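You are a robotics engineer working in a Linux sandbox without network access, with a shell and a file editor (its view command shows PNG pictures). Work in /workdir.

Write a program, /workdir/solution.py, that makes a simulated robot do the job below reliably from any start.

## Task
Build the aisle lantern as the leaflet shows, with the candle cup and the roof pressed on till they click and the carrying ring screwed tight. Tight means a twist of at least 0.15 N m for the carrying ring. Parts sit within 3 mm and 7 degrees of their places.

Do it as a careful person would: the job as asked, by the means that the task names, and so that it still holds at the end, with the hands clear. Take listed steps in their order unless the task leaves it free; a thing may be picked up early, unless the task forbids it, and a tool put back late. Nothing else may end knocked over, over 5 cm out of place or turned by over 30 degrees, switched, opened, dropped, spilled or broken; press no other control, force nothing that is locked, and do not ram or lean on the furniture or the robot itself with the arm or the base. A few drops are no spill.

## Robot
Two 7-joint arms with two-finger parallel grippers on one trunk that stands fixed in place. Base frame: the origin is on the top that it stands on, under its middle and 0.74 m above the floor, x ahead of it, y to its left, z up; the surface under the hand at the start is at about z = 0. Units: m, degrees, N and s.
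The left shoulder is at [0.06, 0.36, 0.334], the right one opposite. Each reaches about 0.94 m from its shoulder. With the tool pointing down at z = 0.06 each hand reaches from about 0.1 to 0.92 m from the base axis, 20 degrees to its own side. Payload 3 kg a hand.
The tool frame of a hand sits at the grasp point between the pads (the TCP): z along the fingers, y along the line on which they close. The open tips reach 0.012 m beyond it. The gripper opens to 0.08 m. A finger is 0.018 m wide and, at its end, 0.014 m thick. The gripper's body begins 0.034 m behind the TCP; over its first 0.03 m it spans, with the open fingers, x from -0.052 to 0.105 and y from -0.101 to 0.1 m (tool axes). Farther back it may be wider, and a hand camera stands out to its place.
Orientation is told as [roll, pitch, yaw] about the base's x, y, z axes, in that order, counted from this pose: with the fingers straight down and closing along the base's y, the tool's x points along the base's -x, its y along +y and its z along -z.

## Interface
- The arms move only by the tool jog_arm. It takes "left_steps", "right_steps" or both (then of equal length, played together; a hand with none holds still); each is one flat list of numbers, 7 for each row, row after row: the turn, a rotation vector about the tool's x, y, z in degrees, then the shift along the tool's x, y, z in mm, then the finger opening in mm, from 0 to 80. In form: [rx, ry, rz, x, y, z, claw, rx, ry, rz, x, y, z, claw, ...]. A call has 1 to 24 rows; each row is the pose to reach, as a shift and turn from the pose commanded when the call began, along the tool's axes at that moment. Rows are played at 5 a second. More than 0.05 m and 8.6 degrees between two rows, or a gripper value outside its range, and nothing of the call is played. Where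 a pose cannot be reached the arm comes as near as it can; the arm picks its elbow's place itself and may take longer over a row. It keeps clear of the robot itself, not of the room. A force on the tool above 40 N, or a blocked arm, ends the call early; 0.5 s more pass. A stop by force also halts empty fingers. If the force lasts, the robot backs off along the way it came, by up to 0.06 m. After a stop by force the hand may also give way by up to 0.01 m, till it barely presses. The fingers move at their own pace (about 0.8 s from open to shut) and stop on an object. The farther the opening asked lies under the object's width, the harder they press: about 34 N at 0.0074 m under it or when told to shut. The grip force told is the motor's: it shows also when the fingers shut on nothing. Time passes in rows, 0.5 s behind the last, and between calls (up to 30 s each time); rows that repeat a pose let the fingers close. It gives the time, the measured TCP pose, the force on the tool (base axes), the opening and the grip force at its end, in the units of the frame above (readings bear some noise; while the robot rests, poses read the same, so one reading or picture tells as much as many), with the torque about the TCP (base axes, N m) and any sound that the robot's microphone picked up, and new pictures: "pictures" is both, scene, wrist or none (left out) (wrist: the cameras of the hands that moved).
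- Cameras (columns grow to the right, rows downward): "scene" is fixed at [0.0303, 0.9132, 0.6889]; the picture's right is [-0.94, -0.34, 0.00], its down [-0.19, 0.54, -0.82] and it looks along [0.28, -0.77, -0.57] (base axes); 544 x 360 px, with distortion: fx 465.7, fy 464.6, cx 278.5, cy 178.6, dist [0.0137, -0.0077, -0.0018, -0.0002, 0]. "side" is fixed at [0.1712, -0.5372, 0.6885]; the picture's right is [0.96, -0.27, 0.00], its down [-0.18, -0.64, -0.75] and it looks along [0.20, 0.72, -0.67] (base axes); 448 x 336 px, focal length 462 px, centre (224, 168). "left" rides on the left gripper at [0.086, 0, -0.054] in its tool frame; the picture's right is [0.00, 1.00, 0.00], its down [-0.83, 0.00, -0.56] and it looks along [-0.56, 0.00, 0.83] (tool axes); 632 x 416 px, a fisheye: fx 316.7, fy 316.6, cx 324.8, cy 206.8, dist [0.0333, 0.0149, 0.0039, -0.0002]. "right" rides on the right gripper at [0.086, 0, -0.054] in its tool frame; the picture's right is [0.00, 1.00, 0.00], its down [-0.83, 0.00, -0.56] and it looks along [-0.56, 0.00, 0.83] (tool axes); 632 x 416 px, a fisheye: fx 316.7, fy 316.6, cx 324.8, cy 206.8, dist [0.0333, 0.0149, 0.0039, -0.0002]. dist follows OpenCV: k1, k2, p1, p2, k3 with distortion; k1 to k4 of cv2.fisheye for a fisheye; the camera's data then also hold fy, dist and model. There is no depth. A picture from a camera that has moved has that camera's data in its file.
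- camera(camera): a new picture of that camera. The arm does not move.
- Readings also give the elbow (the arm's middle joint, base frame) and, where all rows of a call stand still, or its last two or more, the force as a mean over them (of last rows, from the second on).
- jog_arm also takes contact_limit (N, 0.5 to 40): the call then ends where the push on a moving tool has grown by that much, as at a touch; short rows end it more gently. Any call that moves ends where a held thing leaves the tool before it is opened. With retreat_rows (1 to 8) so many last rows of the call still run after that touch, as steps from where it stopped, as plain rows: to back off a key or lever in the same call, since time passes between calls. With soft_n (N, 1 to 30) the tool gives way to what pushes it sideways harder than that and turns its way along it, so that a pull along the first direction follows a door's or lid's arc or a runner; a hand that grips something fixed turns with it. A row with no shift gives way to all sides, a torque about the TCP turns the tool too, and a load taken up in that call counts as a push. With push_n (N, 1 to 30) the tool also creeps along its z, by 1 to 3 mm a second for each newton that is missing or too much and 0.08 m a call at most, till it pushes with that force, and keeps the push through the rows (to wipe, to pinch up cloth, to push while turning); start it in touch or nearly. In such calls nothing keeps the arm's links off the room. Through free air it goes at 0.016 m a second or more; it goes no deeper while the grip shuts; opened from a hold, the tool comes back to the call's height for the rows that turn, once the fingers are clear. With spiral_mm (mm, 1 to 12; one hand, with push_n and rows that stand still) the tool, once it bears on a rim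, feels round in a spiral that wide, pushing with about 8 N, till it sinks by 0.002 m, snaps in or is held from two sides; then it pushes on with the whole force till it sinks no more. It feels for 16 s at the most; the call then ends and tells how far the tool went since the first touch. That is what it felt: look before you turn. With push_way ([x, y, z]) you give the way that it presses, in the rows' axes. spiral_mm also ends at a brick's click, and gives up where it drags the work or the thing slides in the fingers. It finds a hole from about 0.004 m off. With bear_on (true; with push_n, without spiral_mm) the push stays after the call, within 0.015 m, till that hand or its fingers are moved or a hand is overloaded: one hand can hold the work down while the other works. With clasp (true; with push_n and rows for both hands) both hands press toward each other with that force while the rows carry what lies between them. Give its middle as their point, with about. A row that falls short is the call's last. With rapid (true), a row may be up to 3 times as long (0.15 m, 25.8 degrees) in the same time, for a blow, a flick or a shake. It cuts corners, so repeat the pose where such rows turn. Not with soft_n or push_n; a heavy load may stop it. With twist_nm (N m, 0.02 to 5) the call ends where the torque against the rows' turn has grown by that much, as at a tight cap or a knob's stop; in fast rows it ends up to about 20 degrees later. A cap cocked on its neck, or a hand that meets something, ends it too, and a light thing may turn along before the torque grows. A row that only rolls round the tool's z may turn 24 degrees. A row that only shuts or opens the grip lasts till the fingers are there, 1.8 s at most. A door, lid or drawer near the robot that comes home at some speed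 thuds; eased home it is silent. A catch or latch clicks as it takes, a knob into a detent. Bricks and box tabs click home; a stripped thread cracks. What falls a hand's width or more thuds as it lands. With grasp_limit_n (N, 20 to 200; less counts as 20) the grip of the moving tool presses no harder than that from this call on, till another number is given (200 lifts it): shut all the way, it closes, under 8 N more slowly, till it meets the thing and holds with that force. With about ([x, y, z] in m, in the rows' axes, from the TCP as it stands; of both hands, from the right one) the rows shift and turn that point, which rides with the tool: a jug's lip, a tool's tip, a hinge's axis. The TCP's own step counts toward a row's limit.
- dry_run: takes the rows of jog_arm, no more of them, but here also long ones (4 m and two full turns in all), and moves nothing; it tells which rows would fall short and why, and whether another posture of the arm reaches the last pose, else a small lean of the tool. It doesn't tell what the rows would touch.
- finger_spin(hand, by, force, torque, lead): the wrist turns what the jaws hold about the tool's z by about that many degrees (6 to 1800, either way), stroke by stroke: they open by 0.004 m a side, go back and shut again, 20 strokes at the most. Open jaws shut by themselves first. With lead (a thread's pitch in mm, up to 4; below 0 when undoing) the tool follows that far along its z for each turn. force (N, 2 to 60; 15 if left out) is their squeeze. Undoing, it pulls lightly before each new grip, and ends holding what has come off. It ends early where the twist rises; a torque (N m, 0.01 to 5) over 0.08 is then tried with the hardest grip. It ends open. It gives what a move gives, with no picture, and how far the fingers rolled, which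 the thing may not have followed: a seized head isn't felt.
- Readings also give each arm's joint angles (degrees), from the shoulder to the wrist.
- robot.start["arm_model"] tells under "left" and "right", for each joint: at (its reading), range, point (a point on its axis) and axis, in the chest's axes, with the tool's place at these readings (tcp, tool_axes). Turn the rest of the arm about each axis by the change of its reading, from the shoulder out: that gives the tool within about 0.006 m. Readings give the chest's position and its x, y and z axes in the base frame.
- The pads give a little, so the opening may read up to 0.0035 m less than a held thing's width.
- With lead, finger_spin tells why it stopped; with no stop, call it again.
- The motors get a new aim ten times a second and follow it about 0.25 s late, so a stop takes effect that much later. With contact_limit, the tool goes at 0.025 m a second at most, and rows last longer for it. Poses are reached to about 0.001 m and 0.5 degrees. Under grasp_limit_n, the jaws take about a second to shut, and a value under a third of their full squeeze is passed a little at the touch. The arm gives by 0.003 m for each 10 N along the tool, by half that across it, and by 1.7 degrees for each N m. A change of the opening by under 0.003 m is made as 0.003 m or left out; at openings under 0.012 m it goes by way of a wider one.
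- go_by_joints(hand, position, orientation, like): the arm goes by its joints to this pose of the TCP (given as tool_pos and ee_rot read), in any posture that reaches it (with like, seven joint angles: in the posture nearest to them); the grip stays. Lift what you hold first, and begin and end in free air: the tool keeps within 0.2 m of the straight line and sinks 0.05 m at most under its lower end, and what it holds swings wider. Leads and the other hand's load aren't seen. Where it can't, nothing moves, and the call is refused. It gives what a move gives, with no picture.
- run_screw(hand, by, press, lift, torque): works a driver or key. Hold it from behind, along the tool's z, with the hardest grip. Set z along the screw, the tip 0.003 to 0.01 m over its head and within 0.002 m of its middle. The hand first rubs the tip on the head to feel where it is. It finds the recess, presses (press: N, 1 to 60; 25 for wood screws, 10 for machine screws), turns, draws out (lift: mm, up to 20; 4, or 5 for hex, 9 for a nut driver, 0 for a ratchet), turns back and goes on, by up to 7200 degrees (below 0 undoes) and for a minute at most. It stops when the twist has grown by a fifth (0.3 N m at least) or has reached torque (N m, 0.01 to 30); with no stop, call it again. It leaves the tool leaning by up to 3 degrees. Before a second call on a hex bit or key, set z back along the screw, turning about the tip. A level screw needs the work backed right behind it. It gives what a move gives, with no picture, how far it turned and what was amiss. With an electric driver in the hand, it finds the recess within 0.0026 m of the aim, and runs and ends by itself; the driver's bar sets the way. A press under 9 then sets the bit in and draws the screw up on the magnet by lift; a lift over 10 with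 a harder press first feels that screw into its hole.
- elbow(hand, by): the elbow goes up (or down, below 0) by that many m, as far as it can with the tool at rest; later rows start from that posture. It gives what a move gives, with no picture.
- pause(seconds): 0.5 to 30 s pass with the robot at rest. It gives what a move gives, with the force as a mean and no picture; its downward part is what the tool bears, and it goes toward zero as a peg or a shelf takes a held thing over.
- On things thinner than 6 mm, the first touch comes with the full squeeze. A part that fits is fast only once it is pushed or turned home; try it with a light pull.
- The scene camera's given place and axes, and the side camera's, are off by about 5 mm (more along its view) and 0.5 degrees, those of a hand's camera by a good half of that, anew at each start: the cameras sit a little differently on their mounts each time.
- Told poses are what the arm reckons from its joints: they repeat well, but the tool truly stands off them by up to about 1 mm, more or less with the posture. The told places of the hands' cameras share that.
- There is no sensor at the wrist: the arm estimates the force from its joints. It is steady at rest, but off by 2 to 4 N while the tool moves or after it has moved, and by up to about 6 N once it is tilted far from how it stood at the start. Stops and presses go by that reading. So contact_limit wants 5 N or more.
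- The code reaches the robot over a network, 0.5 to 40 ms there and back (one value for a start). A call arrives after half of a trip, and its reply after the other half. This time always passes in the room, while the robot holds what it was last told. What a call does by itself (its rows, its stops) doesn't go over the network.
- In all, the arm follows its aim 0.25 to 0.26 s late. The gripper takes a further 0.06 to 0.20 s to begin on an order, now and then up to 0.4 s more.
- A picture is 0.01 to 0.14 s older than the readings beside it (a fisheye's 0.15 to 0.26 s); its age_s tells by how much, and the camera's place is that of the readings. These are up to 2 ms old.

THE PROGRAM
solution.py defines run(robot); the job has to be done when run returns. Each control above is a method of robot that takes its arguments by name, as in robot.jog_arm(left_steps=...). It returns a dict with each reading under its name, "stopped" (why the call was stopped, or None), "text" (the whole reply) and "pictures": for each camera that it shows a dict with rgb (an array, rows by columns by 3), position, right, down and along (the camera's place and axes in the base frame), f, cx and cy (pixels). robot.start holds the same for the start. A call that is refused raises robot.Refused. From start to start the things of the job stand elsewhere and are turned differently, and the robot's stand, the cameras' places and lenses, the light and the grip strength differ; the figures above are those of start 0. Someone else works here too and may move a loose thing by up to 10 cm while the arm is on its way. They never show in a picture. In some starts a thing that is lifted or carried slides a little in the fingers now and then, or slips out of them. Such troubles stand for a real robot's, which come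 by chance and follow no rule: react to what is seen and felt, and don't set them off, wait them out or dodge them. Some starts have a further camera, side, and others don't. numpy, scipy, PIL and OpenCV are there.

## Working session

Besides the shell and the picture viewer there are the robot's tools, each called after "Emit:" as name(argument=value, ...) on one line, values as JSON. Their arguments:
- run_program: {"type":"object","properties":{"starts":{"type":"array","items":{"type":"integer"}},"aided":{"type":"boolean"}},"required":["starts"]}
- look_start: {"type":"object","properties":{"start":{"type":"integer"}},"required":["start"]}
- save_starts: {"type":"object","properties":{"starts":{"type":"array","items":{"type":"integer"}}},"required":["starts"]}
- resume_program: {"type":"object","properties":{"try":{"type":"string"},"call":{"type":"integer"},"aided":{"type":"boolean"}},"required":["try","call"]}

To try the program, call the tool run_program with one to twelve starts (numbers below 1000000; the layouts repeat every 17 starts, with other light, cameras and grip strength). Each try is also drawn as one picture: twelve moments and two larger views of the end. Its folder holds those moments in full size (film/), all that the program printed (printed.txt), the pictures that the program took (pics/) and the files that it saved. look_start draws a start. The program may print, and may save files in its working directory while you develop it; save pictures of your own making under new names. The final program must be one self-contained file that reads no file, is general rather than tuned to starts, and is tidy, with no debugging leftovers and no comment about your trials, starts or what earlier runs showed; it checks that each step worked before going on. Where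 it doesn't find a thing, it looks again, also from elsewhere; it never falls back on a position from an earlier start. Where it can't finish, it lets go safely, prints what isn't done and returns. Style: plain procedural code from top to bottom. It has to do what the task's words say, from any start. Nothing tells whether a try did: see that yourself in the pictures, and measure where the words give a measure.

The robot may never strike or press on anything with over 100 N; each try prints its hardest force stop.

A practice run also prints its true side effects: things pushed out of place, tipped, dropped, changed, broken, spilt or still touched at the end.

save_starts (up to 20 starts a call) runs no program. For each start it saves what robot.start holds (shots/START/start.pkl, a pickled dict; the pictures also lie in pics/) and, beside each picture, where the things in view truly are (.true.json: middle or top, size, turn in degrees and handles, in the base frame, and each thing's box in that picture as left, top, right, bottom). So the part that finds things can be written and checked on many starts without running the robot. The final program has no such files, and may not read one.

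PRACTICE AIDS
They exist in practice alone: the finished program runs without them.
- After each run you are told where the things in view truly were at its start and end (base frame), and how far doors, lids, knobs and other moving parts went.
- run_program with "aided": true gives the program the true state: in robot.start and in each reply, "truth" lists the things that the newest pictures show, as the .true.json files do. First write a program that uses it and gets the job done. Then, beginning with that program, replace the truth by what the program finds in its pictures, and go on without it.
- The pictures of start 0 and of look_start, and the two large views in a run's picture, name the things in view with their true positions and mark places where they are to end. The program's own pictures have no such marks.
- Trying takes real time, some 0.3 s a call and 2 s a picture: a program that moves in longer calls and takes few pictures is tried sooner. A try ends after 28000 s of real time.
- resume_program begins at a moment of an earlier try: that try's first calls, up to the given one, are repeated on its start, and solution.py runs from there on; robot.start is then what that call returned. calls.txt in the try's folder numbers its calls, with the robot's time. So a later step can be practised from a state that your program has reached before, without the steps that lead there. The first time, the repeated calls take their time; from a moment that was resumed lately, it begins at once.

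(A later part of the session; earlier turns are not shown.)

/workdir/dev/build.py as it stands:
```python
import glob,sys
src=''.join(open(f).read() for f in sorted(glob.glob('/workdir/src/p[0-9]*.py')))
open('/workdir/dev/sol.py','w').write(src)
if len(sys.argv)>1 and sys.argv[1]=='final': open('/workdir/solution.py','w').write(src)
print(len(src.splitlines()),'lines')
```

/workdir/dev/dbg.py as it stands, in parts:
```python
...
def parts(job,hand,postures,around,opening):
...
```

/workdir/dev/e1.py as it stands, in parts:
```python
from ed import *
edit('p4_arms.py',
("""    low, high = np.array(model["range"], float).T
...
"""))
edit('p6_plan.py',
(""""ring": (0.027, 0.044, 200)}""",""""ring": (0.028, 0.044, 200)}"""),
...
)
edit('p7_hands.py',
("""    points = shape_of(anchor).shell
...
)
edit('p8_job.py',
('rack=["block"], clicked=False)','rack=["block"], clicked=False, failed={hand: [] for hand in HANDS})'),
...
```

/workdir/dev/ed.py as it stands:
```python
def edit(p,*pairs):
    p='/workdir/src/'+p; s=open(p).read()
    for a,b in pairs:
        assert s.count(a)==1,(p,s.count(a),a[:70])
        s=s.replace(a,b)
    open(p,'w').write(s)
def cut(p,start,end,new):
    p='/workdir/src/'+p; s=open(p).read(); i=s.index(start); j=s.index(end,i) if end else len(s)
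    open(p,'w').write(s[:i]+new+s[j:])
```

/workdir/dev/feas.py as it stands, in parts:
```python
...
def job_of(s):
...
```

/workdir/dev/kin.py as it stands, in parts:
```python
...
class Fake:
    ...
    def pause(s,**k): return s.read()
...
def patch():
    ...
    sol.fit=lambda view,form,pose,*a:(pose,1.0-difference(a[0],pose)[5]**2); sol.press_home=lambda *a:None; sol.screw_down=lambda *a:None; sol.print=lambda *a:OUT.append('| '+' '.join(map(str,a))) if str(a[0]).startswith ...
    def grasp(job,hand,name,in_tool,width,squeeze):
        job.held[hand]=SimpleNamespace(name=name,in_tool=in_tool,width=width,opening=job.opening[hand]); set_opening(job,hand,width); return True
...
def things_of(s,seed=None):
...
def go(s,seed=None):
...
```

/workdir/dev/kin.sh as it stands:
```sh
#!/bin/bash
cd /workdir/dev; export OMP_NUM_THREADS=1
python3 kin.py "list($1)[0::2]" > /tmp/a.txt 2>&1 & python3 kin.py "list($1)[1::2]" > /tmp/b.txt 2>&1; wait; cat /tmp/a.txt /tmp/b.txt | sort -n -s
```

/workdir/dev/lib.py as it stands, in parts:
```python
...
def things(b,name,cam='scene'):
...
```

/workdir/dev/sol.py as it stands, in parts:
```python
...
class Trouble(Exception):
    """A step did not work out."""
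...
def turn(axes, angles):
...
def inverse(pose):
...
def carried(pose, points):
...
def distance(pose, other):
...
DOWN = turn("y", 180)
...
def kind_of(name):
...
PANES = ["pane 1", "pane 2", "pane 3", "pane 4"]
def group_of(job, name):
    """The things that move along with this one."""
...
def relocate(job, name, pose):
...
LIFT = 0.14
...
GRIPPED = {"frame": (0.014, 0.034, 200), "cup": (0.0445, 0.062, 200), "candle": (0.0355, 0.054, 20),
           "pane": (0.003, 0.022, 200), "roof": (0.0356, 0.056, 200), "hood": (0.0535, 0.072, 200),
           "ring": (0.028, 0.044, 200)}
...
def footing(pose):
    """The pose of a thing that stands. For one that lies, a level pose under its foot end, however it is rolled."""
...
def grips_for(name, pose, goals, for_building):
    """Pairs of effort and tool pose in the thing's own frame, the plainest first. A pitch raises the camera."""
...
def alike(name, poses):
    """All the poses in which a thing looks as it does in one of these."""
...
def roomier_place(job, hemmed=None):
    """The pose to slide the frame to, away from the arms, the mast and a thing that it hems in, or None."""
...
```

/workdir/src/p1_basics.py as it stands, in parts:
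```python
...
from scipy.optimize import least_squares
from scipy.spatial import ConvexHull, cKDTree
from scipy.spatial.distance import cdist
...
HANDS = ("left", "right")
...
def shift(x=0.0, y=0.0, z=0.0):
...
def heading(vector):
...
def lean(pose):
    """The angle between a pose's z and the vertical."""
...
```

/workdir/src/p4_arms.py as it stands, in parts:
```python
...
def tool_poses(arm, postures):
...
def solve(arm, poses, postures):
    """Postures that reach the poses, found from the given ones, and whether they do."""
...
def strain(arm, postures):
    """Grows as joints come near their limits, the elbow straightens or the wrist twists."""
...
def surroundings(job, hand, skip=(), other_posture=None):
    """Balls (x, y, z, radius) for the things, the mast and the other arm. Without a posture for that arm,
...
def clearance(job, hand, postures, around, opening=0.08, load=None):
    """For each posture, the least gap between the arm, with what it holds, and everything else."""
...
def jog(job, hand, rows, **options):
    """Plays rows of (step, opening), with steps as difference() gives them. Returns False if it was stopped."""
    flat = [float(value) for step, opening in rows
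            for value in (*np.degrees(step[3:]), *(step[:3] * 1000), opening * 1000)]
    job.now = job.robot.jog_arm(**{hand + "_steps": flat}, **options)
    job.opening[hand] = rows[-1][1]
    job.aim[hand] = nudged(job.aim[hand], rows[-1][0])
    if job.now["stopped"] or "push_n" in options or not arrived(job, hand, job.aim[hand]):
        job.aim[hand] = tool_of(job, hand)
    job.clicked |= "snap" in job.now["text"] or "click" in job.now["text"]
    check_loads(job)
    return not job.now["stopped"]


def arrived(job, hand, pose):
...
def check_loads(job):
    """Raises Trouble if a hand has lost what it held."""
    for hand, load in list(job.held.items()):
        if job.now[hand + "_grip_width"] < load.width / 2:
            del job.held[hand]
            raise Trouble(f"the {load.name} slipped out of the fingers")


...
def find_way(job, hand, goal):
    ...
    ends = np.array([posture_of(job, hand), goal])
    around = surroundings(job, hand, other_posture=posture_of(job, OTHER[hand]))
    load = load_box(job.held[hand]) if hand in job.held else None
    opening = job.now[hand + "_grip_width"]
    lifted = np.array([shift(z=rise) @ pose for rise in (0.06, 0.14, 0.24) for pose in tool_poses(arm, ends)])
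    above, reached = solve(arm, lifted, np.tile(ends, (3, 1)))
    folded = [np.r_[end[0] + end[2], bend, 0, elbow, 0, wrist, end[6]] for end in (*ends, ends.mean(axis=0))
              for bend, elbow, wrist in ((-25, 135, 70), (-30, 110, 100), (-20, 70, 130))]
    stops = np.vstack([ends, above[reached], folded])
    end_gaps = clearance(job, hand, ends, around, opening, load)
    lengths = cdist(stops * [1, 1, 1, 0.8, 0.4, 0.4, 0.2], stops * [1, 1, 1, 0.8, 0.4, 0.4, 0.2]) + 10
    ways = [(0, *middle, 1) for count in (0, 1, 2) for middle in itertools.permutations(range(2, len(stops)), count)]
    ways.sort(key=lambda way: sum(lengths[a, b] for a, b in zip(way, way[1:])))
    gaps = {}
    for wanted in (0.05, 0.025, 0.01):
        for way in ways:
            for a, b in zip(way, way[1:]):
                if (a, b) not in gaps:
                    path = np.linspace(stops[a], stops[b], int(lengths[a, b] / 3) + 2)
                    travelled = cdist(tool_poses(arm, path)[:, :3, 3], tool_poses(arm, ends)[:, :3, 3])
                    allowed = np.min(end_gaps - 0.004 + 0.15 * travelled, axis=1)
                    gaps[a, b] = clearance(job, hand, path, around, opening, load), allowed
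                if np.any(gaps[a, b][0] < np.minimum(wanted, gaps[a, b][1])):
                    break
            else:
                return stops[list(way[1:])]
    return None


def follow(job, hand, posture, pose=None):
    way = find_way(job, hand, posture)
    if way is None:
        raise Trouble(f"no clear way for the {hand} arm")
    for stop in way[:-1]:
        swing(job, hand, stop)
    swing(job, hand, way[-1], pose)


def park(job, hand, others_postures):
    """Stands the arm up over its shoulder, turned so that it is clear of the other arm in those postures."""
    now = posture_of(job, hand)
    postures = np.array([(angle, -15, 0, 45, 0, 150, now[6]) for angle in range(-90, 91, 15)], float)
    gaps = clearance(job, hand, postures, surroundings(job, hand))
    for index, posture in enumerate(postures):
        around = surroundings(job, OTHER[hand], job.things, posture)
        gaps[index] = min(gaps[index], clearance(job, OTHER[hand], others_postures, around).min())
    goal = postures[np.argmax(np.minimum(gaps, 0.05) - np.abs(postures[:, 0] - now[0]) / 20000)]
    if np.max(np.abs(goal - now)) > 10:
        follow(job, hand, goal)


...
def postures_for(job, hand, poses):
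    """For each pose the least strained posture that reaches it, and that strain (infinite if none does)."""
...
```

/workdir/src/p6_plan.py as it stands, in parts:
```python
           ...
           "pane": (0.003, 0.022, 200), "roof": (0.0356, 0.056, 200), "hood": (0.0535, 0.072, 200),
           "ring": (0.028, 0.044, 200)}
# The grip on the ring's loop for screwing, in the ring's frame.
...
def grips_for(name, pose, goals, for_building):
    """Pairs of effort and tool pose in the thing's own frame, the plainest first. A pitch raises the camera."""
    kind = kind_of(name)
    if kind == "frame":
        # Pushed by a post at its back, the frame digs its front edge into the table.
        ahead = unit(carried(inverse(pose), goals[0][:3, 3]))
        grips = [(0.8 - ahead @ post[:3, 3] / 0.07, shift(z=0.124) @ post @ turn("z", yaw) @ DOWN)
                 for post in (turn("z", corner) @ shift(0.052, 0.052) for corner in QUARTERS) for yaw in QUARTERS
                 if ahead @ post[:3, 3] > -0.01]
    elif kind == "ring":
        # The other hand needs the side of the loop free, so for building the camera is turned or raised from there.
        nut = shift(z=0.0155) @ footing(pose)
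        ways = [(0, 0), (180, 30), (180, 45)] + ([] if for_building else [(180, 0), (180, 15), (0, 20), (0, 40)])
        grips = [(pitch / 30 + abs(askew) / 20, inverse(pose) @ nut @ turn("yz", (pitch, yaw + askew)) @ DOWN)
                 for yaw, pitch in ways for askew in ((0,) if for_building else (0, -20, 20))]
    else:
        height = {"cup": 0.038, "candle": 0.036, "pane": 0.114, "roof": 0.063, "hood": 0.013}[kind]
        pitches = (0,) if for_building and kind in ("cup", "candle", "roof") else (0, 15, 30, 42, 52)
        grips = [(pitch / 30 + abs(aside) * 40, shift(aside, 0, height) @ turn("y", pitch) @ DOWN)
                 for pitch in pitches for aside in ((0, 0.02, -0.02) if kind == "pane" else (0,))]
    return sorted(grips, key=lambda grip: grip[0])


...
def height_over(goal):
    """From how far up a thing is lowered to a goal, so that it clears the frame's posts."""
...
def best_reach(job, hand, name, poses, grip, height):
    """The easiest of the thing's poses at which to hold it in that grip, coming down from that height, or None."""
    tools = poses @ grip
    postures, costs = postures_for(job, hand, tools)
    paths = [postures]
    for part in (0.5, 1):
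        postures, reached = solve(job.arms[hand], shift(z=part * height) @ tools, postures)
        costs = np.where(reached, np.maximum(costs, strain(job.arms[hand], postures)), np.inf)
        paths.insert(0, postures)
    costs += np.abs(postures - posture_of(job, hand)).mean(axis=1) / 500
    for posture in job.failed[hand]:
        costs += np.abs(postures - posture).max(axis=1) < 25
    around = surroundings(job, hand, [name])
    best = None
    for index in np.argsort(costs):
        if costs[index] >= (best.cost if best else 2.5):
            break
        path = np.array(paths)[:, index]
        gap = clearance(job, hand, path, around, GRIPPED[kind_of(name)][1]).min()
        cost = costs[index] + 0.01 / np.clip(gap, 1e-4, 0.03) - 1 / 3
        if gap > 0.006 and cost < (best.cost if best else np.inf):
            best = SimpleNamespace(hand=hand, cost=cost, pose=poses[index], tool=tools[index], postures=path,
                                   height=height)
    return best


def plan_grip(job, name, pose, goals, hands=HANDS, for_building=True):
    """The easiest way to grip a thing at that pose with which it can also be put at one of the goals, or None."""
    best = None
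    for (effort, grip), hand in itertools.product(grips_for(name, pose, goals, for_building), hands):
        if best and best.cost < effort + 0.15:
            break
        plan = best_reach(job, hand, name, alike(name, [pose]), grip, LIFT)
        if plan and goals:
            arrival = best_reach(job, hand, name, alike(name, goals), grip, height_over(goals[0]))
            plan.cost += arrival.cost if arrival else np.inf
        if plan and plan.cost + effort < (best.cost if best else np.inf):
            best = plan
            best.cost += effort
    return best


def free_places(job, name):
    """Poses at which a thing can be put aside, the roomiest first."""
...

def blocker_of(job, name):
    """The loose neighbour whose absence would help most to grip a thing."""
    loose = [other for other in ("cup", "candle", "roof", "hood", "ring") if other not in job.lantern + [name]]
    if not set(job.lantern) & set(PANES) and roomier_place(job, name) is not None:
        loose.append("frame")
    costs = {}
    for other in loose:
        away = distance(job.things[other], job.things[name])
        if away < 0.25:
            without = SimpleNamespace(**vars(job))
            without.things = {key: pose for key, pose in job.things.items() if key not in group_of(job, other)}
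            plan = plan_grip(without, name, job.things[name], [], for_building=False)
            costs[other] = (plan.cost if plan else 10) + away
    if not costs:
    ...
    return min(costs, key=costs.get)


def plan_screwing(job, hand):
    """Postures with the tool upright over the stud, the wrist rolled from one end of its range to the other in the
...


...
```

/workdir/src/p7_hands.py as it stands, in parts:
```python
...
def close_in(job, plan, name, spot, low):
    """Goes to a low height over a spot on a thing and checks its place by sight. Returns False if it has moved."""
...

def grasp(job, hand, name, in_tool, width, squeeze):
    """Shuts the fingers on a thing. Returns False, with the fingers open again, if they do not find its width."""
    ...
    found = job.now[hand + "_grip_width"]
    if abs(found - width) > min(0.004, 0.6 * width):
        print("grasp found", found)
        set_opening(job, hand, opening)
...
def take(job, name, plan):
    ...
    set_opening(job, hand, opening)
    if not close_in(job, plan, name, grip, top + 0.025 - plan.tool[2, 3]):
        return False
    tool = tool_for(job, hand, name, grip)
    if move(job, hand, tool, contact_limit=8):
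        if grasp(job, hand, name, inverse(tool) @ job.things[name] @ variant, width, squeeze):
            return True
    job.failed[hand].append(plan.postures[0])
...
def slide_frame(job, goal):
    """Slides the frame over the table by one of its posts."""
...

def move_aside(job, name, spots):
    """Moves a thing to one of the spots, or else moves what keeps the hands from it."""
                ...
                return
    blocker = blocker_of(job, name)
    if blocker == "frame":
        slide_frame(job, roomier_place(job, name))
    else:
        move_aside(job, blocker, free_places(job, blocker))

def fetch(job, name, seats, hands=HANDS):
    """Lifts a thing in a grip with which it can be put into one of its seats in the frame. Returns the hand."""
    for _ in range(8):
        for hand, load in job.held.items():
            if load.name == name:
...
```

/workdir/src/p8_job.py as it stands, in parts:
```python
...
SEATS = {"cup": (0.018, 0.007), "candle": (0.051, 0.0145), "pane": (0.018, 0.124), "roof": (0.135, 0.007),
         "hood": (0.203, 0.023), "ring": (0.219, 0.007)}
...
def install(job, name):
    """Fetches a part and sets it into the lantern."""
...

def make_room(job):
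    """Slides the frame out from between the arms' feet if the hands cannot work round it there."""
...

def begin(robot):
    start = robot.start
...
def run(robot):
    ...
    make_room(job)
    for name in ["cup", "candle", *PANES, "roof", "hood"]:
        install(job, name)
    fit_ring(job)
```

```bash
cd /workdir/dev; export OMP_NUM_THREADS=1; cat > e2.py <<'E'
from ed import *
edit('p1_basics.py',("from scipy.spatial import ConvexHull","from scipy.sparse.csgraph import dijkstra\nfrom scipy.spatial import ConvexHull"))
cut('p4_arms.py',"    stops = np.vstack([ends, above[reached], folded])","def follow(",'''    stops = np.vstack([ends, above[reached], folded])
    scatter = np.random.default_rng(0).normal(size=(6, *stops.shape)) * [25, 10, 10, 15, 15, 20, 25]
    strays = np.clip(stops + scatter, arm.low + 5, arm.high - 5).reshape(-1, 7)
    stops = np.vstack([stops, strays[clearance(job, hand, strays, around, opening, load) > 0.02]])
    end_gaps = clearance(job, hand, ends, around, opening, load)
    costs = cdist(stops * [1, 1, 1, 0.8, 0.4, 0.4, 0.2], stops * [1, 1, 1, 0.8, 0.4, 0.4, 0.2]) + 15
    checked = np.zeros(costs.shape, bool)
    for trial in itertools.count():
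        # Stretches are checked only once they lie on the cheapest way; a narrow gap makes them dearer.
        toward_goal = dijkstra(np.where(checked | (trial < 600), costs, np.inf), indices=1, return_predecessors=True)[1]
        if toward_goal[0] < 0:
            return None
        way = [0]
        while way[-1] != 1:
            way.append(toward_goal[way[-1]])
        unchecked = [(a, b) for a, b in zip(way, way[1:]) if not checked[a, b]]
        if not unchecked:
            return stops[way[1:]]
        a, b = unchecked[trial % len(unchecked)]
        path = np.linspace(stops[a], stops[b], int(costs[a, b] / 3) + 2)
        travelled = cdist(tool_poses(arm, path)[:, :3, 3], tool_poses(arm, ends)[:, :3, 3])
        gaps = clearance(job, hand, path, around, opening, load)
        gap = np.min(gaps[gaps < np.min(end_gaps - 0.004 + 0.15 * travelled, axis=1)], initial=0.05)
        costs[a, b] = costs[b, a] = costs[a, b] + 4 / gap - 80 if gap > 0.01 else np.inf
        checked[a, b] = checked[b, a] = True


''')
edit('p4_arms.py',("""    goal = postures[np.argmax(np.minimum(gaps, 0.05) - np.abs(postures[:, 0] - now[0]) / 20000)]
""","""    goal = postures[np.argmax(np.minimum(gaps, 0.05) - np.abs(postures[:, 0] - now[0]) / 20000)]
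"""))
E
python3 e2.py; python3 build.py; cat > dbg2.py <<'E'
from dbg import *
def why(job,name,for_building=False):
    res=[]
    for (effort,grip),hand in itertools.product(grips_for(name,job.things[name],[],for_building),HANDS):
        tools=alike(name,[job.things[name]])@grip
        q,c=postures_for(job,hand,tools); paths=[q]
        for part in (0.5,1):
            q,r=solve(job.arms[hand],shift(z=part*LIFT)@tools,q); c=np.where(r,np.maximum(c,strain(job.arms[hand],q)),np.inf); paths.append(q)
        around=surroundings(job,hand,[name])
        for i in np.flatnonzero(c<6):
            p=parts(job,hand,np.array(paths)[:,i],around,GRIPPED[kind_of(name)][1])
            res.append((min(p)[0],hand[0],round(180-lean(tools[i])),round(c[i],1),round(heading(tools[i][:3,0])),min(p)[1]))
    for r in sorted(res,reverse=True)[:4]: print('  ',round(r[0],3),*r[1:])
if __name__=='__main__':
  for s in eval(sys.argv[1]):
    job=job_of(s); G=roomier_place(job)
    if G is not None: relocate(job,'frame',G)
    F=job.things['frame']; R=job.things['ring']
    print(s,'frame',F[:2,3],round(heading(F[:3,0])),'ring',footing(R)[:2,3],'axis',round(heading(R[:3,2])))
    for k in('cup','candle'): job.things.pop(k)
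    print(' before panes'); why(job,'ring')
    for k in PANES: job.things.pop(k)
    job.things['roof']=F@shift(z=.135); job.things['hood']=F@shift(z=.203)
    print(' finished'); why(job,'ring')
E
python3 dbg2.py "[0,2,3,4,6,11,14,16]"
```

```text
1635 lines
0 frame [0.215 0.125] -88 ring [0.1926 0.0057] axis -34
 before panes
   0.002 r 0 0.0 166 box1 [0.17 0.06 0.13 0.  ]
   0.002 l 0 0.1 166 box1 [0.17 0.06 0.13 0.  ]
   0.0 r 40 0.5 126 box1 [ 0.33 -0.02  0.09  0.  ]
   0.0 r 20 0.4 126 box3 [0.16 0.07 0.12 0.  ]
 finished
   0.005 r 40 0.5 126 box3 [0.17 0.06 0.11 0.  ]
   0.005 l 40 0.0 126 box3 [0.17 0.06 0.11 0.  ]
   0.0 r 40 0.3 146 box0 [0.26 0.08 0.05 0.  ]
   0.0 r 40 0.2 166 box0 [0.23 0.1  0.2  0.  ]
2 frame [0.267 0.106] 96 ring [0.0938 0.1283] axis 139
 before panes
   0.0 r 30 0.2 159 box5 [0.21 0.15 0.12 0.  ]
   -0.005 r 30 0.2 139 box1 [0.03 0.   0.09 0.04]
   -0.02 r 15 0.0 159 link5 [-0.01  0.    0.43  0.03]
   -0.023 l 45 0.4 159 link6 [0.22 0.05 0.14 0.  ]
 finished
   -0.005 r 30 0.2 139 box1 [0.03 0.   0.09 0.04]
   -0.016 r 30 0.2 159 link6 [0.2  0.1  0.15 0.  ]
   -0.02 r 15 0.0 159 link5 [-0.01  0.    0.43  0.03]
   -0.024 r 15 0.8 119 link5 [-0.01  0.    0.33  0.03]
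3 frame [ 0.238 -0.099] -174 ring [ 0.2554 -0.4174] axis -80
 before panes
   0.011 r 0 3.4 120 box1 [ 0.1  -0.41  0.33  0.07]
   0.006 r 0 3.4 80 box1 [ 0.1  -0.41  0.33  0.07]
   0.004 r 0 3.4 100 box1 [ 0.1  -0.41  0.33  0.07]
   0.004 r 0 3.4 -100 box1 [ 0.12 -0.34  0.33  0.07]
 finished
   0.011 r 0 3.4 120 box1 [ 0.1  -0.41  0.33  0.07]
   0.006 r 0 3.4 80 box1 [ 0.1  -0.41  0.33  0.07]
   0.004 r 0 3.4 100 box1 [ 0.1  -0.41  0.33  0.07]
   0.004 r 0 3.4 -100 box1 [ 0.12 -0.34  0.33  0.07]
4 frame [0.252 0.076] 101 ring [ 0.2998 -0.0762] axis 154
 before panes
   0.026 r 15 0.2 134 box3 [0.22 0.01 0.08 0.  ]
   0.026 l 15 0.0 134 box3 [0.22 0.01 0.08 0.  ]
   0.021 r 30 0.1 154 box5 [ 0.47 -0.11  0.12  0.  ]
   0.021 l 30 0.0 154 box5 [ 0.47 -0.11  0.12  0.  ]
 finished
   0.025 r 30 0.3 134 handtable
   0.025 l 30 0.0 134 handtable
   0.023 r 30 0.1 154 box0 [0.32 0.03 0.14 0.  ]
   0.022 l 30 0.0 154 box0 [0.32 0.03 0.14 0.  ]
6 frame [0.181 0.138] -82 ring [ 0.0787 -0.1153] axis 47
 before panes
   0.015 r 15 2.0 67 own
   -0.003 l 0 0.0 67 link4 [-0.01  0.    0.43  0.03]
   -0.006 l 0 0.4 -113 box5 [0.03 0.   0.09 0.04]
   -0.017 l 0 0.0 47 box1 [0.03 0.   0.09 0.04]
 finished
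   0.015 r 15 2.0 67 own
   -0.003 l 0 0.0 67 link4 [-0.01  0.    0.43  0.03]
   -0.006 l 0 0.4 -113 box5 [0.03 0.   0.09 0.04]
   -0.017 l 0 0.0 47 box1 [0.03 0.   0.09 0.04]
11 frame [0.251 0.043] 88 ring [ 0.3248 -0.0582] axis -64
 before panes
   0.0 r 40 0.5 96 box0 [ 0.4  -0.08  0.12  0.  ]
   0.0 r 20 0.3 116 box3 [ 0.29 -0.02  0.08  0.  ]
   0.0 r 20 0.3 96 box3 [ 0.3  -0.    0.13  0.  ]
   0.0 r 20 0.2 136 box0 [ 0.4  -0.03  0.12  0.  ]
 finished
   0.0 r 40 0.5 96 box3 [ 0.31 -0.01  0.11  0.  ]
   0.0 r 40 0.3 116 box3 [ 0.3  -0.02  0.12  0.  ]
   0.0 r 40 0.2 136 box3 [ 0.3  -0.02  0.12  0.  ]
   0.0 r 20 0.3 116 box3 [ 0.29 -0.02  0.08  0.  ]
14 frame [0.354 0.166] 40 ring [0.1173 0.0835] axis -27
 before panes
   0.0 r 20 0.1 173 box0 [ 0.14 -0.02  0.12  0.  ]
   -0.007 r 20 0.1 153 box1 [0.03 0.   0.09 0.04]
   -0.007 l 20 0.6 153 box1 [0.03 0.   0.09 0.04]
   -0.016 l 40 0.3 173 link6 [0.21 0.05 0.13 0.  ]
 finished
   0.01 r 20 0.1 173 box0 [ 0.14 -0.02  0.03  0.  ]
   0.001 l 40 0.1 153 box2 [0.18 0.03 0.03 0.  ]
   0.001 r 40 0.3 153 box2 [0.18 0.03 0.03 0.  ]
   0.0 r 40 0.2 173 box0 [ 0.15 -0.02  0.03  0.  ]
16 frame [0.218 0.135] -74 ring [ 0.1146 -0.0589] axis 89
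 before panes
   0.0 r 15 1.5 89 box0 [ 0.21 -0.09  0.12  0.  ]
   0.0 r 0 0.9 109 box5 [ 0.17 -0.11  0.12  0.  ]
   0.0 l 30 0.0 109 box1 [ 0.21 -0.09  0.12  0.  ]
   0.0 l 30 0.0 89 box0 [ 0.21 -0.09  0.12  0.  ]
 finished
   0.005 r 15 1.5 89 box1 [0.03 0.   0.09 0.04]
   0.005 l 15 0.0 89 box1 [0.03 0.   0.09 0.04]
   0.005 r 30 1.8 109 box3 [0.03 0.   0.09 0.04]
   0.005 l 30 0.0 109 box3 [0.03 0.   0.09 0.04]
```

```bash
cd /workdir/dev; ./kin.sh "[5,6,10,13,16,9]"
```

```text
5  fr:l-0.1/0 ca:r2.0/30 > ro:l0.7/15 > ho:r0.1/0 > FAIL the hands cannot get at the cup (35s)
6  fr:r0.2/0 cu:r0.7/0 ca:l2.5/52 > ca:r0.7/0 pa:r0.9/0 pa:r1.0/0 pa:r1.7/15 pa:l2.4/15 ro:l0.8/15 > ro:r0.8/0 ho:r1.2/15 ri:r4.1/15 FAIL no clear way for the right arm (33s)
9  ca:r0.4/0 > cu:r3.5/52 > cu:r0.5/0 ca:r0.6/0 pa:r0.9/0 pa:r0.9/0 pa:r1.0/0 pa:l0.3/0 ro:l1.6/30 > ro:l0.1/0 ho:r0.4/0 ri:r0.3/0 (20s)
10  fr:r-0.2/0 cu:r0.5/0 ca:l1.1/30 > ca:r1.8/0! ca:r2.6/0! ca:l0.3/0 > ca:r0.8/0 pa:r0.9/0 pa:r0.9/0 pa:r1.1/0 pa:r0.6/0 ro:l0.1/0 > ro:r0.7/0 ho:r0.8/15 ri:l0.9/0 (44s)
13  fr:r-0.1/0 cu:r0.6/0 ca:l0.9/15 > ca:r0.7/0 pa:r0.9/0 pa:r0.9/0 pa:r0.9/0 pa:r0.9/15 ro:l1.9/42 > ro:r0.1/0 ho:r1.0/15 ri:l0.3/0 (14s)
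16  fr:r-0.2/0 cu:r1.2/15 > cu:r0.5/0 ca:r0.7/0 pa:r1.0/0 pa:r1.9/0 pa:l2.2/0 pa:l1.7/15 ro:l0.2/0 > ro:r0.1/0 ho:r0.6/0 FAIL the hands cannot get at the ring (17s)
```

```bash
cd /workdir/dev; export OMP_NUM_THREADS=1; cat > dbg3.py <<'E'
from dbg import *
def why(job,name):
    res=[]; R=job.things[name]; ax=heading(R[:3,2]); c=shift(*carried(R,np.array([0,0,0.015]))[:2],0.0155)
    for pitch,hand in itertools.product((0,15,30,42),HANDS):
        yaws=np.arange(0,360,15); tools=np.array([c@turn('z',ax+y)@turn('y',pitch)@DOWN for y in yaws])
        q,cc=postures_for(job,hand,tools); paths=[q]
        for part in (0.5,1):
            q,r=solve(job.arms[hand],shift(z=part*LIFT)@tools,q); cc=np.where(r,np.maximum(cc,strain(job.arms[hand],q)),np.inf); paths.append(q)
        around=surroundings(job,hand,[name])
        for i in np.flatnonzero(cc<2.5):
            p=parts(job,hand,np.array(paths)[:,i],around,0.066); g=min(p)[0]
            if g>0.001: res.append((round(cc[i]+0.01/min(g,0.03)-1/3,1),round(g,3),hand[0],pitch,int(yaws[i]),min(p)[1]))
    print('    ',*[' '.join(map(str,r))+' |' for r in sorted(res)[:3]])
for s in eval(sys.argv[1]):
    job=job_of(s); G=roomier_place(job)
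    if G is not None: relocate(job,'frame',G)
    F=job.things['frame']; R=job.things['ring']
    print(s)
    for k in('cup','candle'): job.things.pop(k)
    why(job,'ring')
    for k in PANES: job.things.pop(k)
    job.things['roof']=F@shift(z=.135); job.things['hood']=F@shift(z=.203)
    why(job,'ring')
E
python3 dbg3.py "[0,1,2,3,6,8,11,12,14,16]"
```

```text
0
     0.3 0.016 l 0 300 box4 [0.16 0.06 0.14 0.  ] | 0.3 0.016 l 15 285 box1 [0.03 0.   0.09 0.04] | 0.3 0.016 l 15 300 box3 [0.17 0.06 0.07 0.  ] |
     0.6 0.011 l 42 285 handtable | 0.6 0.011 l 42 300 handtable | 0.6 0.011 l 42 315 handtable |
1
     3.1 0.003 l 0 60 box3 [ 0.38 -0.09  0.13  0.  ] | 3.1 0.003 r 0 60 box3 [ 0.38 -0.09  0.13  0.  ] | 4.1 0.002 l 15 105 box5 [0.55 0.04 0.15 0.  ] |
     0.4 0.014 l 0 75 link5 [0.35 0.02 0.21 0.  ] | 0.6 0.011 l 15 0 box0 [ 0.42 -0.14  0.03  0.  ] | 0.6 0.011 r 15 0 box0 [ 0.42 -0.14  0.03  0.  ] |
2
    
    
3
     0.2 0.021 l 30 120 box0 [ 0.06 -0.36  0.    0.12] | 0.7 0.011 r 42 60 handtable | 0.7 0.011 r 42 75 handtable |
     0.4 0.015 l 30 120 link5 [ 0.26 -0.11  0.21  0.  ] | 0.7 0.011 r 42 60 handtable | 0.7 0.011 r 42 75 handtable |
6
     0.1 0.022 l 15 300 box1 [0.03 0.   0.09 0.04] | 0.1 0.025 l 30 300 handtable | 0.2 0.022 l 30 285 box3 [0.03 0.   0.09 0.04] |
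     0.1 0.022 l 15 300 box1 [0.03 0.   0.09 0.04] | 0.1 0.025 l 30 300 handtable | 0.2 0.022 l 30 285 box3 [0.03 0.   0.09 0.04] |
8
     0.0 0.028 r 15 45 link3 [-0.01  0.    0.53  0.03] | 0.0 0.031 r 15 315 box6 [0.26 0.08 0.01 0.  ] | 0.1 0.021 r 30 300 box6 [0.25 0.08 0.01 0.  ] |
     0.1 0.022 r 30 330 box3 [0.24 0.08 0.14 0.  ] | 0.2 0.019 r 15 330 box3 [0.24 0.08 0.15 0.  ] | 0.2 0.019 r 30 315 box0 [0.31 0.06 0.14 0.  ] |
11
    
     1.9 0.004 l 30 45 box2 [ 0.41 -0.07  0.03  0.  ] | 2.0 0.004 r 30 45 box2 [ 0.41 -0.07  0.03  0.  ] | 2.2 0.004 l 15 315 box0 [ 0.24 -0.02  0.14  0.  ] |
12
     0.2 0.019 r 15 15 link5 [-0.01  0.    0.46  0.03] | 0.4 0.014 r 15 30 box5 [0.27 0.08 0.14 0.  ] | 0.4 0.014 r 15 60 link5 [-0.01  0.    0.51  0.03] |
     0.2 0.019 r 15 15 box5 [0.26 0.08 0.15 0.  ] | 0.8 0.009 r 15 0 box5 [0.27 0.15 0.15 0.  ] | 0.9 0.008 r 15 75 link5 [-0.01  0.    0.51  0.03] |
14
     0.9 0.008 r 42 105 box0 [0.19 0.06 0.13 0.  ] | 3.7 0.004 l 15 120 box3 [ 0.14 -0.02  0.08  0.  ] |
     0.6 0.011 r 42 105 handtable | 1.8 0.021 l 15 120 box0 [0.22 0.07 0.03 0.  ] | 2.0 0.015 l 15 105 box0 [0.22 0.07 0.03 0.  ] |
16
    
     0.5 0.012 l 30 195 box3 [0.03 0.   0.09 0.04] | 0.6 0.011 l 15 195 box3 [0.03 0.   0.09 0.04] | 1.1 0.007 l 42 255 box3 [0.03 0.   0.09 0.04] |
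```

```bash
cd /workdir/dev; export OMP_NUM_THREADS=1; cat > e3.py <<'E'
from ed import *
edit('p4_arms.py',
("""        if job.now[hand + "_grip_width"] < load.width / 2:
""","""        if job.now[hand + "_grip_width"] < min(0.004, load.width / 2):
"""),
("""    job.clicked |= "snap" in job.now["text"] or "click" in job.now["text"]
    check_loads(job)
""","""    job.clicked |= "snap" in job.now["text"] or "click" in job.now["text"]
    if "left the tool" in (job.now["stopped"] or ""):
        job.now = job.robot.pause(seconds=1)
    check_loads(job)
"""))
edit('p6_plan.py',(""""ring": (0.028, 0.044, 200)}""",""""ring": (0.0265, 0.068, 200)}"""))
cut('p6_plan.py','''    elif kind == "ring":
        # The other''','    return sorted(grips','''    elif kind == "ring" and for_building:
        # The other hand needs the side of the loop free, so the camera is turned or raised from there.
        grips = [(pitch / 30, inverse(pose) @ footing(pose) @ shift(z=0.0155) @ turn("yz", (pitch, yaw)) @ DOWN)
                 for yaw, pitch in ((0, 0), (180, 30), (180, 45))]
    elif kind == "ring":
        grips = [(abs(pitch) / 40 + effort, np.array([
            inverse(pose) @ footing(pose) @ shift(along, 0, 0.0155) @ turn("yz", (pitch, side + yaw)) @ DOWN
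            for side in (0, 180) for yaw in yaws])) for pitch in (0, 15, -18, 30, 42)
            for effort, along, yaws in ((0, 0, (0, -15, 15)), (0.6, 0.003, (-45, -30, 30, 45)), (1.2, 0.02, (60, 75, 90, 105, 120)))]
    else:
        height = {"cup": 0.038, "candle": 0.036, "pane": 0.114, "roof": 0.063, "hood": 0.013}[kind]
        pitches = (0,) if for_building and kind in ("cup", "candle", "roof") else (0, 15, -18, 30, -30, 42, 52)
        grips = [(max(pitch / 30, -pitch / 20) + abs(aside) * 40, shift(aside, 0, height) @ turn("y", pitch) @ DOWN)
                 for pitch in pitches for aside in ((0, 0.02, -0.02) if kind == "pane" else (0,))]
''')
edit('p6_plan.py',
("""    tools = poses @ grip
    postures, costs""","""    tools = poses @ grip
    poses = np.broadcast_to(poses, tools.shape)
    postures, costs"""),
("""            arrival = best_reach(job, hand, name, alike(name, goals), grip, height_over(goals[0]))
""","""            arrival = best_reach(job, hand, name, alike(name, goals), inverse(plan.pose) @ plan.tool, height_over(goals[0]))
"""),
("""            best.cost += effort
""","""            best.cost += effort
            best.for_building = for_building
"""))
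cut('p6_plan.py','def blocker_of(','def plan_screwing','''def imagined(job, gone, **placed):
    """The job as it would stand with some things gone and some at other poses."""
    things = {name: pose for name, pose in job.things.items() if name not in gone}
    return SimpleNamespace(**{**vars(job), "things": {**things, **placed}})


def effort_to_grip(job, name):
    plan = plan_grip(job, name, job.things[name], [], for_building=False)
    return plan.cost if plan else 10


def blocker_of(job, hemmed):
    """The loose neighbour whose absence would help most to grip the last of the hemmed things."""
    name = hemmed[-1]
    loose = [other for other in ("cup", "candle", "roof", "hood", "ring") if other not in job.lantern + hemmed]
    if not set(job.lantern) & set(PANES) and roomier_place(job, name) is not None:
        loose.append("frame")
    near = [other for other in loose if distance(job.things[other], job.things[name]) < 0.25]
    if not near:
        raise Trouble(f"the hands cannot get at the {name}")
    return min(near, key=lambda other: effort_to_grip(imagined(job, group_of(job, other)), name)
               + distance(job.things[other], job.things[name]))


''')
edit('p7_hands.py',
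("def grasp(job, hand, name, in_tool, width, squeeze):","def grasp(job, hand, name, in_tool, width, squeeze, tolerance=0.003):"),
("""    if abs(found - width) > min(0.004, 0.6 * width):
""","""    if abs(found - width) > tolerance or found < 0.001:
"""),
("""    if not close_in(job, plan, name, grip, top + 0.025 - plan.tool[2, 3]):
""","""    low = max(top + 0.025 - plan.tool[2, 3], 0.11 - (plan.tool @ job.mounts[hand])[2, 3])
    if not close_in(job, plan, name, grip, low):
"""),
("""        if grasp(job, hand, name, inverse(tool) @ job.things[name] @ variant, width, squeeze):
""","""        tolerance = 0.03 if name == "ring" and not plan.for_building else 0.003
        if grasp(job, hand, name, inverse(tool) @ job.things[name] @ variant, width, squeeze, tolerance):
"""),
("def move_aside(job, name, spots):","def move_aside(job, name, spots, hemmed=()):"),
("""    blocker = blocker_of(job, name)
""","""    blocker = blocker_of(job, [*hemmed, name])
"""),
("move_aside(job, blocker, free_places(job, blocker))","move_aside(job, blocker, free_places(job, blocker), [*hemmed, name])"),
("""    for _ in range(8):
        for hand, load in job.held""","""    for _ in range(12):
        for hand, load in job.held"""))
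cut('p8_job.py','def make_room(','def begin(','''def make_room(job, hemmed=None):
    """Slides the frame away from the arms' feet, and from a thing that it hems in, if the hands lack room there."""
    for _ in range(4):
        goal = roomier_place(job, hemmed)
        if goal is None:
            return
        slide_frame(job, goal)


def keep_ring_in_reach(job):
    """Slides the frame away from the ring, while that can still be done, if the lantern would hem the ring in."""
    frame = job.things["frame"]
    finished = imagined(job, PANES, **{name: frame @ shift(z=SEATS[name][0]) for name in ("roof", "hood")})
    if effort_to_grip(finished, "ring") > 2.6:
        make_room(job, "ring")


''')
edit('p8_job.py',("""    for name in ["cup", "candle", *PANES, "roof", "hood"]:
        install(job, name)
""","""    for name in ["cup", "candle", *PANES, "roof", "hood"]:
        if name == PANES[0]:
            keep_ring_in_reach(job)
        install(job, name)
"""))
E
python3 e3.py; python3 build.py; sed -i 's/def grasp(job,hand,name,in_tool,width,squeeze):/def grasp(job,hand,name,in_tool,width,squeeze,tol=0):/; s/def d(p): return .*/def d(p): return f"{p.hand[0]}{p.cost:.1f}\/{np.degrees(np.arcsin(p.tool[2,0])):.0f}"/' kin.py; ./kin.sh "range(17)"
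```

```text
1660 lines
0  fr:r-0.1/-0 cu:r0.5/-0 ca:r1.9/-0 pa:r0.9/-0 pa:r0.9/-0 pa:r0.9/-0 pa:l1.9/15 ro:l1.3/30 > ro:r0.1/-0 ho:r0.2/-0 ri:l2.2/-18 > ri:l0.2/-0 (21s)
1  cu:r0.5/-0 ca:r0.6/-0 pa:r0.9/-0 pa:r0.9/-0 pa:l1.0/-0 pa:l0.2/-0 ro:r0.8/-0 ho:l0.7/-0 ri:l1.8/-0 > ri:r0.3/-0 (19s)
2  cu:r0.5/-0 ca:r1.5/-0 fr:l0.1/-0 pa:l0.9/-0 pa:l0.9/-0 pa:l0.9/-0 pa:l0.2/-0 ro:r0.3/-0 ho:l1.2/15 ri:r2.5/30 > ri:l0.2/-0 (16s)
3  cu:r1.6/-18 > cu:l0.6/-0 ca:l0.8/-0 pa:l0.9/-0 pa:l0.9/-0 pa:l0.9/-0 pa:l0.2/-0 ro:l0.6/-0 ho:l0.3/-0 ri:l3.8/30 > ri:l0.2/-0 (15s)
4  fr:l-0.1/-0 cu:r3.2/42 > cu:r0.6/-0 ca:r1.9/-0 pa:r0.9/-0 pa:r0.9/-0 pa:r0.9/-0 pa:r0.2/-0 ro:r0.0/-0 ho:l0.3/-0 ri:r4.4/-18 > ri:r0.8/-0 (36s)
5  fr:l-0.1/-0 ca:r2.0/30 > ro:l0.7/15 > ho:r0.1/-0 > FAIL the hands cannot get at the cup (35s)
6  fr:r0.2/-0 cu:r0.7/-0 ca:l2.5/52 > ca:r0.7/-0 pa:r0.9/-0 pa:r1.0/-0 pa:r1.7/15 pa:l2.4/15 ro:l0.8/15 > ro:r0.8/-0 ho:r1.2/15 ri:l1.8/15 > ri:l0.1/-0 (27s)
7  cu:r0.5/-0 ca:l1.2/-0 pa:l0.9/-0 pa:l0.9/-0 pa:r1.0/-0 pa:r0.2/-0 ro:r0.8/15 > ro:r0.1/-0 ho:r0.3/-0 ri:r0.3/-0 (8s)
8  cu:r1.6/-0 ca:r0.7/-0 pa:r0.9/-0 pa:r0.9/-0 pa:r0.9/-0 pa:r0.3/-0 ro:r0.0/-0 ho:l0.4/-0 ri:r1.1/-18 > ri:l0.1/-0 (12s)
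9  cu:r1.7/-18 > cu:r0.5/-0 ca:r1.0/-0 pa:r0.9/-0 pa:r0.9/-0 pa:l1.0/-0 pa:l0.2/-0 ro:l1.6/30 > ro:l0.1/-0 ho:r0.4/-0 ri:r0.3/-0 (15s)
10  fr:r-0.2/-0 cu:r0.5/-0 ca:l1.1/30 > ca:r1.8/-0! ca:r2.6/-0! ca:l0.3/-0 > ca:r0.8/-0 pa:r0.9/-0 pa:r0.9/-0 pa:r1.1/-0 pa:r0.6/-0 ro:l0.1/-0 > ro:r0.7/-0 ho:r0.8/15 ri:l0.9/-0 (44s)
11  fr:r-0.2/-0 cu:r0.6/-0 ca:r0.6/-0 pa:r0.9/-0 pa:r0.9/-0 pa:r0.9/-0 pa:r0.2/-0 ro:r0.1/-0 ho:r0.3/-0 ri:l2.9/30 > ri:r2.6/45 (21s)
12  cu:r1.6/-18 > cu:r0.5/-0 ca:r1.0/-0 pa:r0.9/-0 pa:r0.9/-0 pa:l1.0/-0 pa:r1.1/15 ro:r0.1/-0 ho:l0.7/-0 ri:r1.0/15 > ri:r0.1/-0 (18s)
13  fr:r-0.1/-0 cu:r0.6/-0 ca:l0.9/15 > ca:r0.7/-0 pa:r0.9/-0 pa:r0.9/-0 pa:r0.9/-0 pa:r0.9/15 ro:l1.9/42 > ro:r0.1/-0 ho:r1.0/15 ri:l0.3/-0 (16s)
14  cu:r1.0/-0 ca:r0.7/-0 pa:r0.9/-0 pa:r0.9/-0 pa:l1.0/-0 pa:l1.6/15 ro:l0.4/-0 ho:r0.4/-0 ri:r3.4/-18 > ri:r0.3/-0 (18s)
15  cu:r0.7/-0 ca:r2.2/-18 > ca:r1.4/-0 pa:r0.9/-0 pa:r0.9/-0 pa:r0.9/-0 pa:r0.5/-0 ro:l1.6/30 > ro:l0.9/-0 ho:r0.8/-0 ri:r0.3/-0 (40s)
16  fr:r-0.2/-0 cu:r1.2/15 > cu:r0.5/-0 ca:r0.7/-0 pa:r1.0/-0 pa:r1.9/-0 pa:l2.2/-0 pa:l1.7/15 ro:l0.2/-0 > ro:r0.1/-0 ho:r0.6/-0 ri:l1.7/15 > ri:r0.1/-0 (23s)
```

```bash
cd /workdir/dev; export OMP_NUM_THREADS=1; python3 - <<'E' 2>&1 | sed 's/np.float64//g'
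import kin,sol
from kin import *
from dbg2 import why
patch()
print({k:(*np.round(v[:2,3],2).tolist(),round(heading(v[:3,0]))) for k,v in things_of(5).items()})
go(5); job=go.job
print({k:(*np.round(v[:2,3],2).tolist(),round(heading(v[:3,0]))) for k,v in job.things.items()})
why(job,'cup'); print(roomier_place(job,'cup'))
E
```

```text
{'leaflet': (0.58, 0.52, -95), 'frame': (0.37, 0.25, 87), 'candle': (0.22, 0.34, 73), 'hood': (0.24, 0.19, -162), 'cup': (0.16, 0.42, 76), 'roof': (0.38, 0.43, -79), 'ring': (0.2, -0.14, 173), 'block': (0.41, -0.03, -77), 'pane 1': (0.39, 0.04, 13), 'pane 2': (0.4, -0.01, 13), 'pane 3': (0.41, -0.06, 13), 'pane 4': (0.42, -0.1, 13)}
5  fr:l-0.1/-0 ca:r2.0/30 > ro:l0.7/15 > ho:r0.1/-0 > FAIL the hands cannot get at the cup (35s)
{'leaflet': (0.58, 0.52, -95), 'frame': (0.48, 0.18, 87), 'candle': (0.24, 0.01, 120), 'hood': (0.28, 0.15, 105), 'cup': (0.16, 0.42, 76), 'roof': (0.56, -0.25, 180), 'ring': (0.2, -0.14, 173), 'block': (0.41, -0.03, -77), 'pane 1': (0.39, 0.04, 13), 'pane 2': (0.4, -0.01, 13), 'pane 3': (0.41, -0.06, 13), 'pane 4': (0.42, -0.1, 13)}
   -0.013 l 52 0.9 -149 box3 [0.12 0.36 0.33 0.07]
   -0.013 l 52 0.9 -164 box3 [0.1  0.4  0.33 0.07]
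   -0.014 l 52 0.9 -134 box3 [0.12 0.37 0.33 0.07]
   -0.018 l 52 0.8 -179 box3 [0.11 0.4  0.33 0.07]
None
```

```bash
cd /workdir/dev; export OMP_NUM_THREADS=1; python3 - <<'E' 2>&1 | sed 's/np.float64//g'
from dbg import *
job=job_of(5)
for n in('candle',): job.things.pop(n)
name='cup'; c=job.things[name]
for H in(0.14,0.07):
 for pitch in(-30,30,42,52,62):
  for hand in HANDS:
    res=[]
    tools=alike(name,[c])@shift(z=0.038)@turn('y',pitch)@DOWN
    q,cc=postures_for(job,hand,tools); paths=[q]
    for part in (0.5,1):
        q,r=solve(job.arms[hand],shift(z=part*H)@tools,q); cc=np.where(r,np.maximum(cc,strain(job.arms[hand],q)),np.inf); paths.append(q)
    around=surroundings(job,hand,[name])
    for i in np.flatnonzero(cc<5):
        p=parts(job,hand,np.array(paths)[:,i],around,0.062); res.append((round(min(p)[0],3),round(cc[i],1),round(heading(tools[i][:3,0])),min(p)[1],np.round(paths[0][i]).tolist()))
    if res: print(H,pitch,hand,max(res))
E
```

```text
0.14 -30 right ((-0.038), (0.0), -14, 'link5 [0.06 0.36 0.26 0.1 ]', [68.0, 71.0, 16.0, 52.0, 18.0, 60.0, -102.0])
0.14 30 right ((-0.038), (0.0), 166, 'link5 [0.06 0.36 0.26 0.1 ]', [68.0, 71.0, 16.0, 52.0, 18.0, 60.0, 78.0])
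0.14 42 right ((-0.032), (0.0), 166, 'box6 [0.06 0.36 0.   0.12]', [64.0, 76.0, 21.0, 47.0, 24.0, 65.0, 73.0])
0.14 52 left ((-0.013), (0.9), -149, 'box3 [0.12 0.36 0.33 0.07]', [23.0, 21.0, -42.0, 167.0, 24.0, 54.0, -17.0])
0.14 52 right ((-0.031), (0.3), 166, 'box6 [0.06 0.36 0.   0.12]', [62.0, 82.0, 25.0, 40.0, 28.0, 71.0, 70.0])
0.14 62 left ((0.01), (0.5), -164, 'box6 [0.06 0.36 0.   0.1 ]', [-21.0, 21.0, -1.0, 161.0, -6.0, 60.0, 0.0])
0.14 62 right ((-0.037), (0.1), 151, 'box6 [0.06 0.36 0.   0.12]', [52.0, 75.0, 35.0, 63.0, 38.0, 50.0, 64.0])
0.07 -30 right ((-0.038), (0.0), -14, 'link5 [0.06 0.36 0.26 0.1 ]', [68.0, 71.0, 16.0, 52.0, 18.0, 60.0, -102.0])
0.07 30 right ((-0.038), (0.0), 166, 'link5 [0.06 0.36 0.26 0.1 ]', [68.0, 71.0, 16.0, 52.0, 18.0, 60.0, 78.0])
0.07 42 right ((-0.032), (0.0), 166, 'box6 [0.06 0.36 0.   0.12]', [64.0, 76.0, 21.0, 47.0, 24.0, 65.0, 73.0])
0.07 52 left ((0.01), (0.9), -149, 'box3 [0.06 0.36 0.14 0.08]', [23.0, 21.0, -42.0, 167.0, 24.0, 54.0, -17.0])
0.07 52 right ((-0.031), (0.3), 166, 'box6 [0.06 0.36 0.   0.12]', [62.0, 82.0, 25.0, 40.0, 28.0, 71.0, 70.0])
0.07 62 left ((0.01), (0.4), -164, 'box6 [0.06 0.36 0.   0.1 ]', [-21.0, 21.0, -1.0, 161.0, -6.0, 60.0, 0.0])
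0.07 62 right ((-0.037), (0.1), 151, 'box6 [0.06 0.36 0.   0.12]', [52.0, 75.0, 35.0, 63.0, 38.0, 50.0, 64.0])
```

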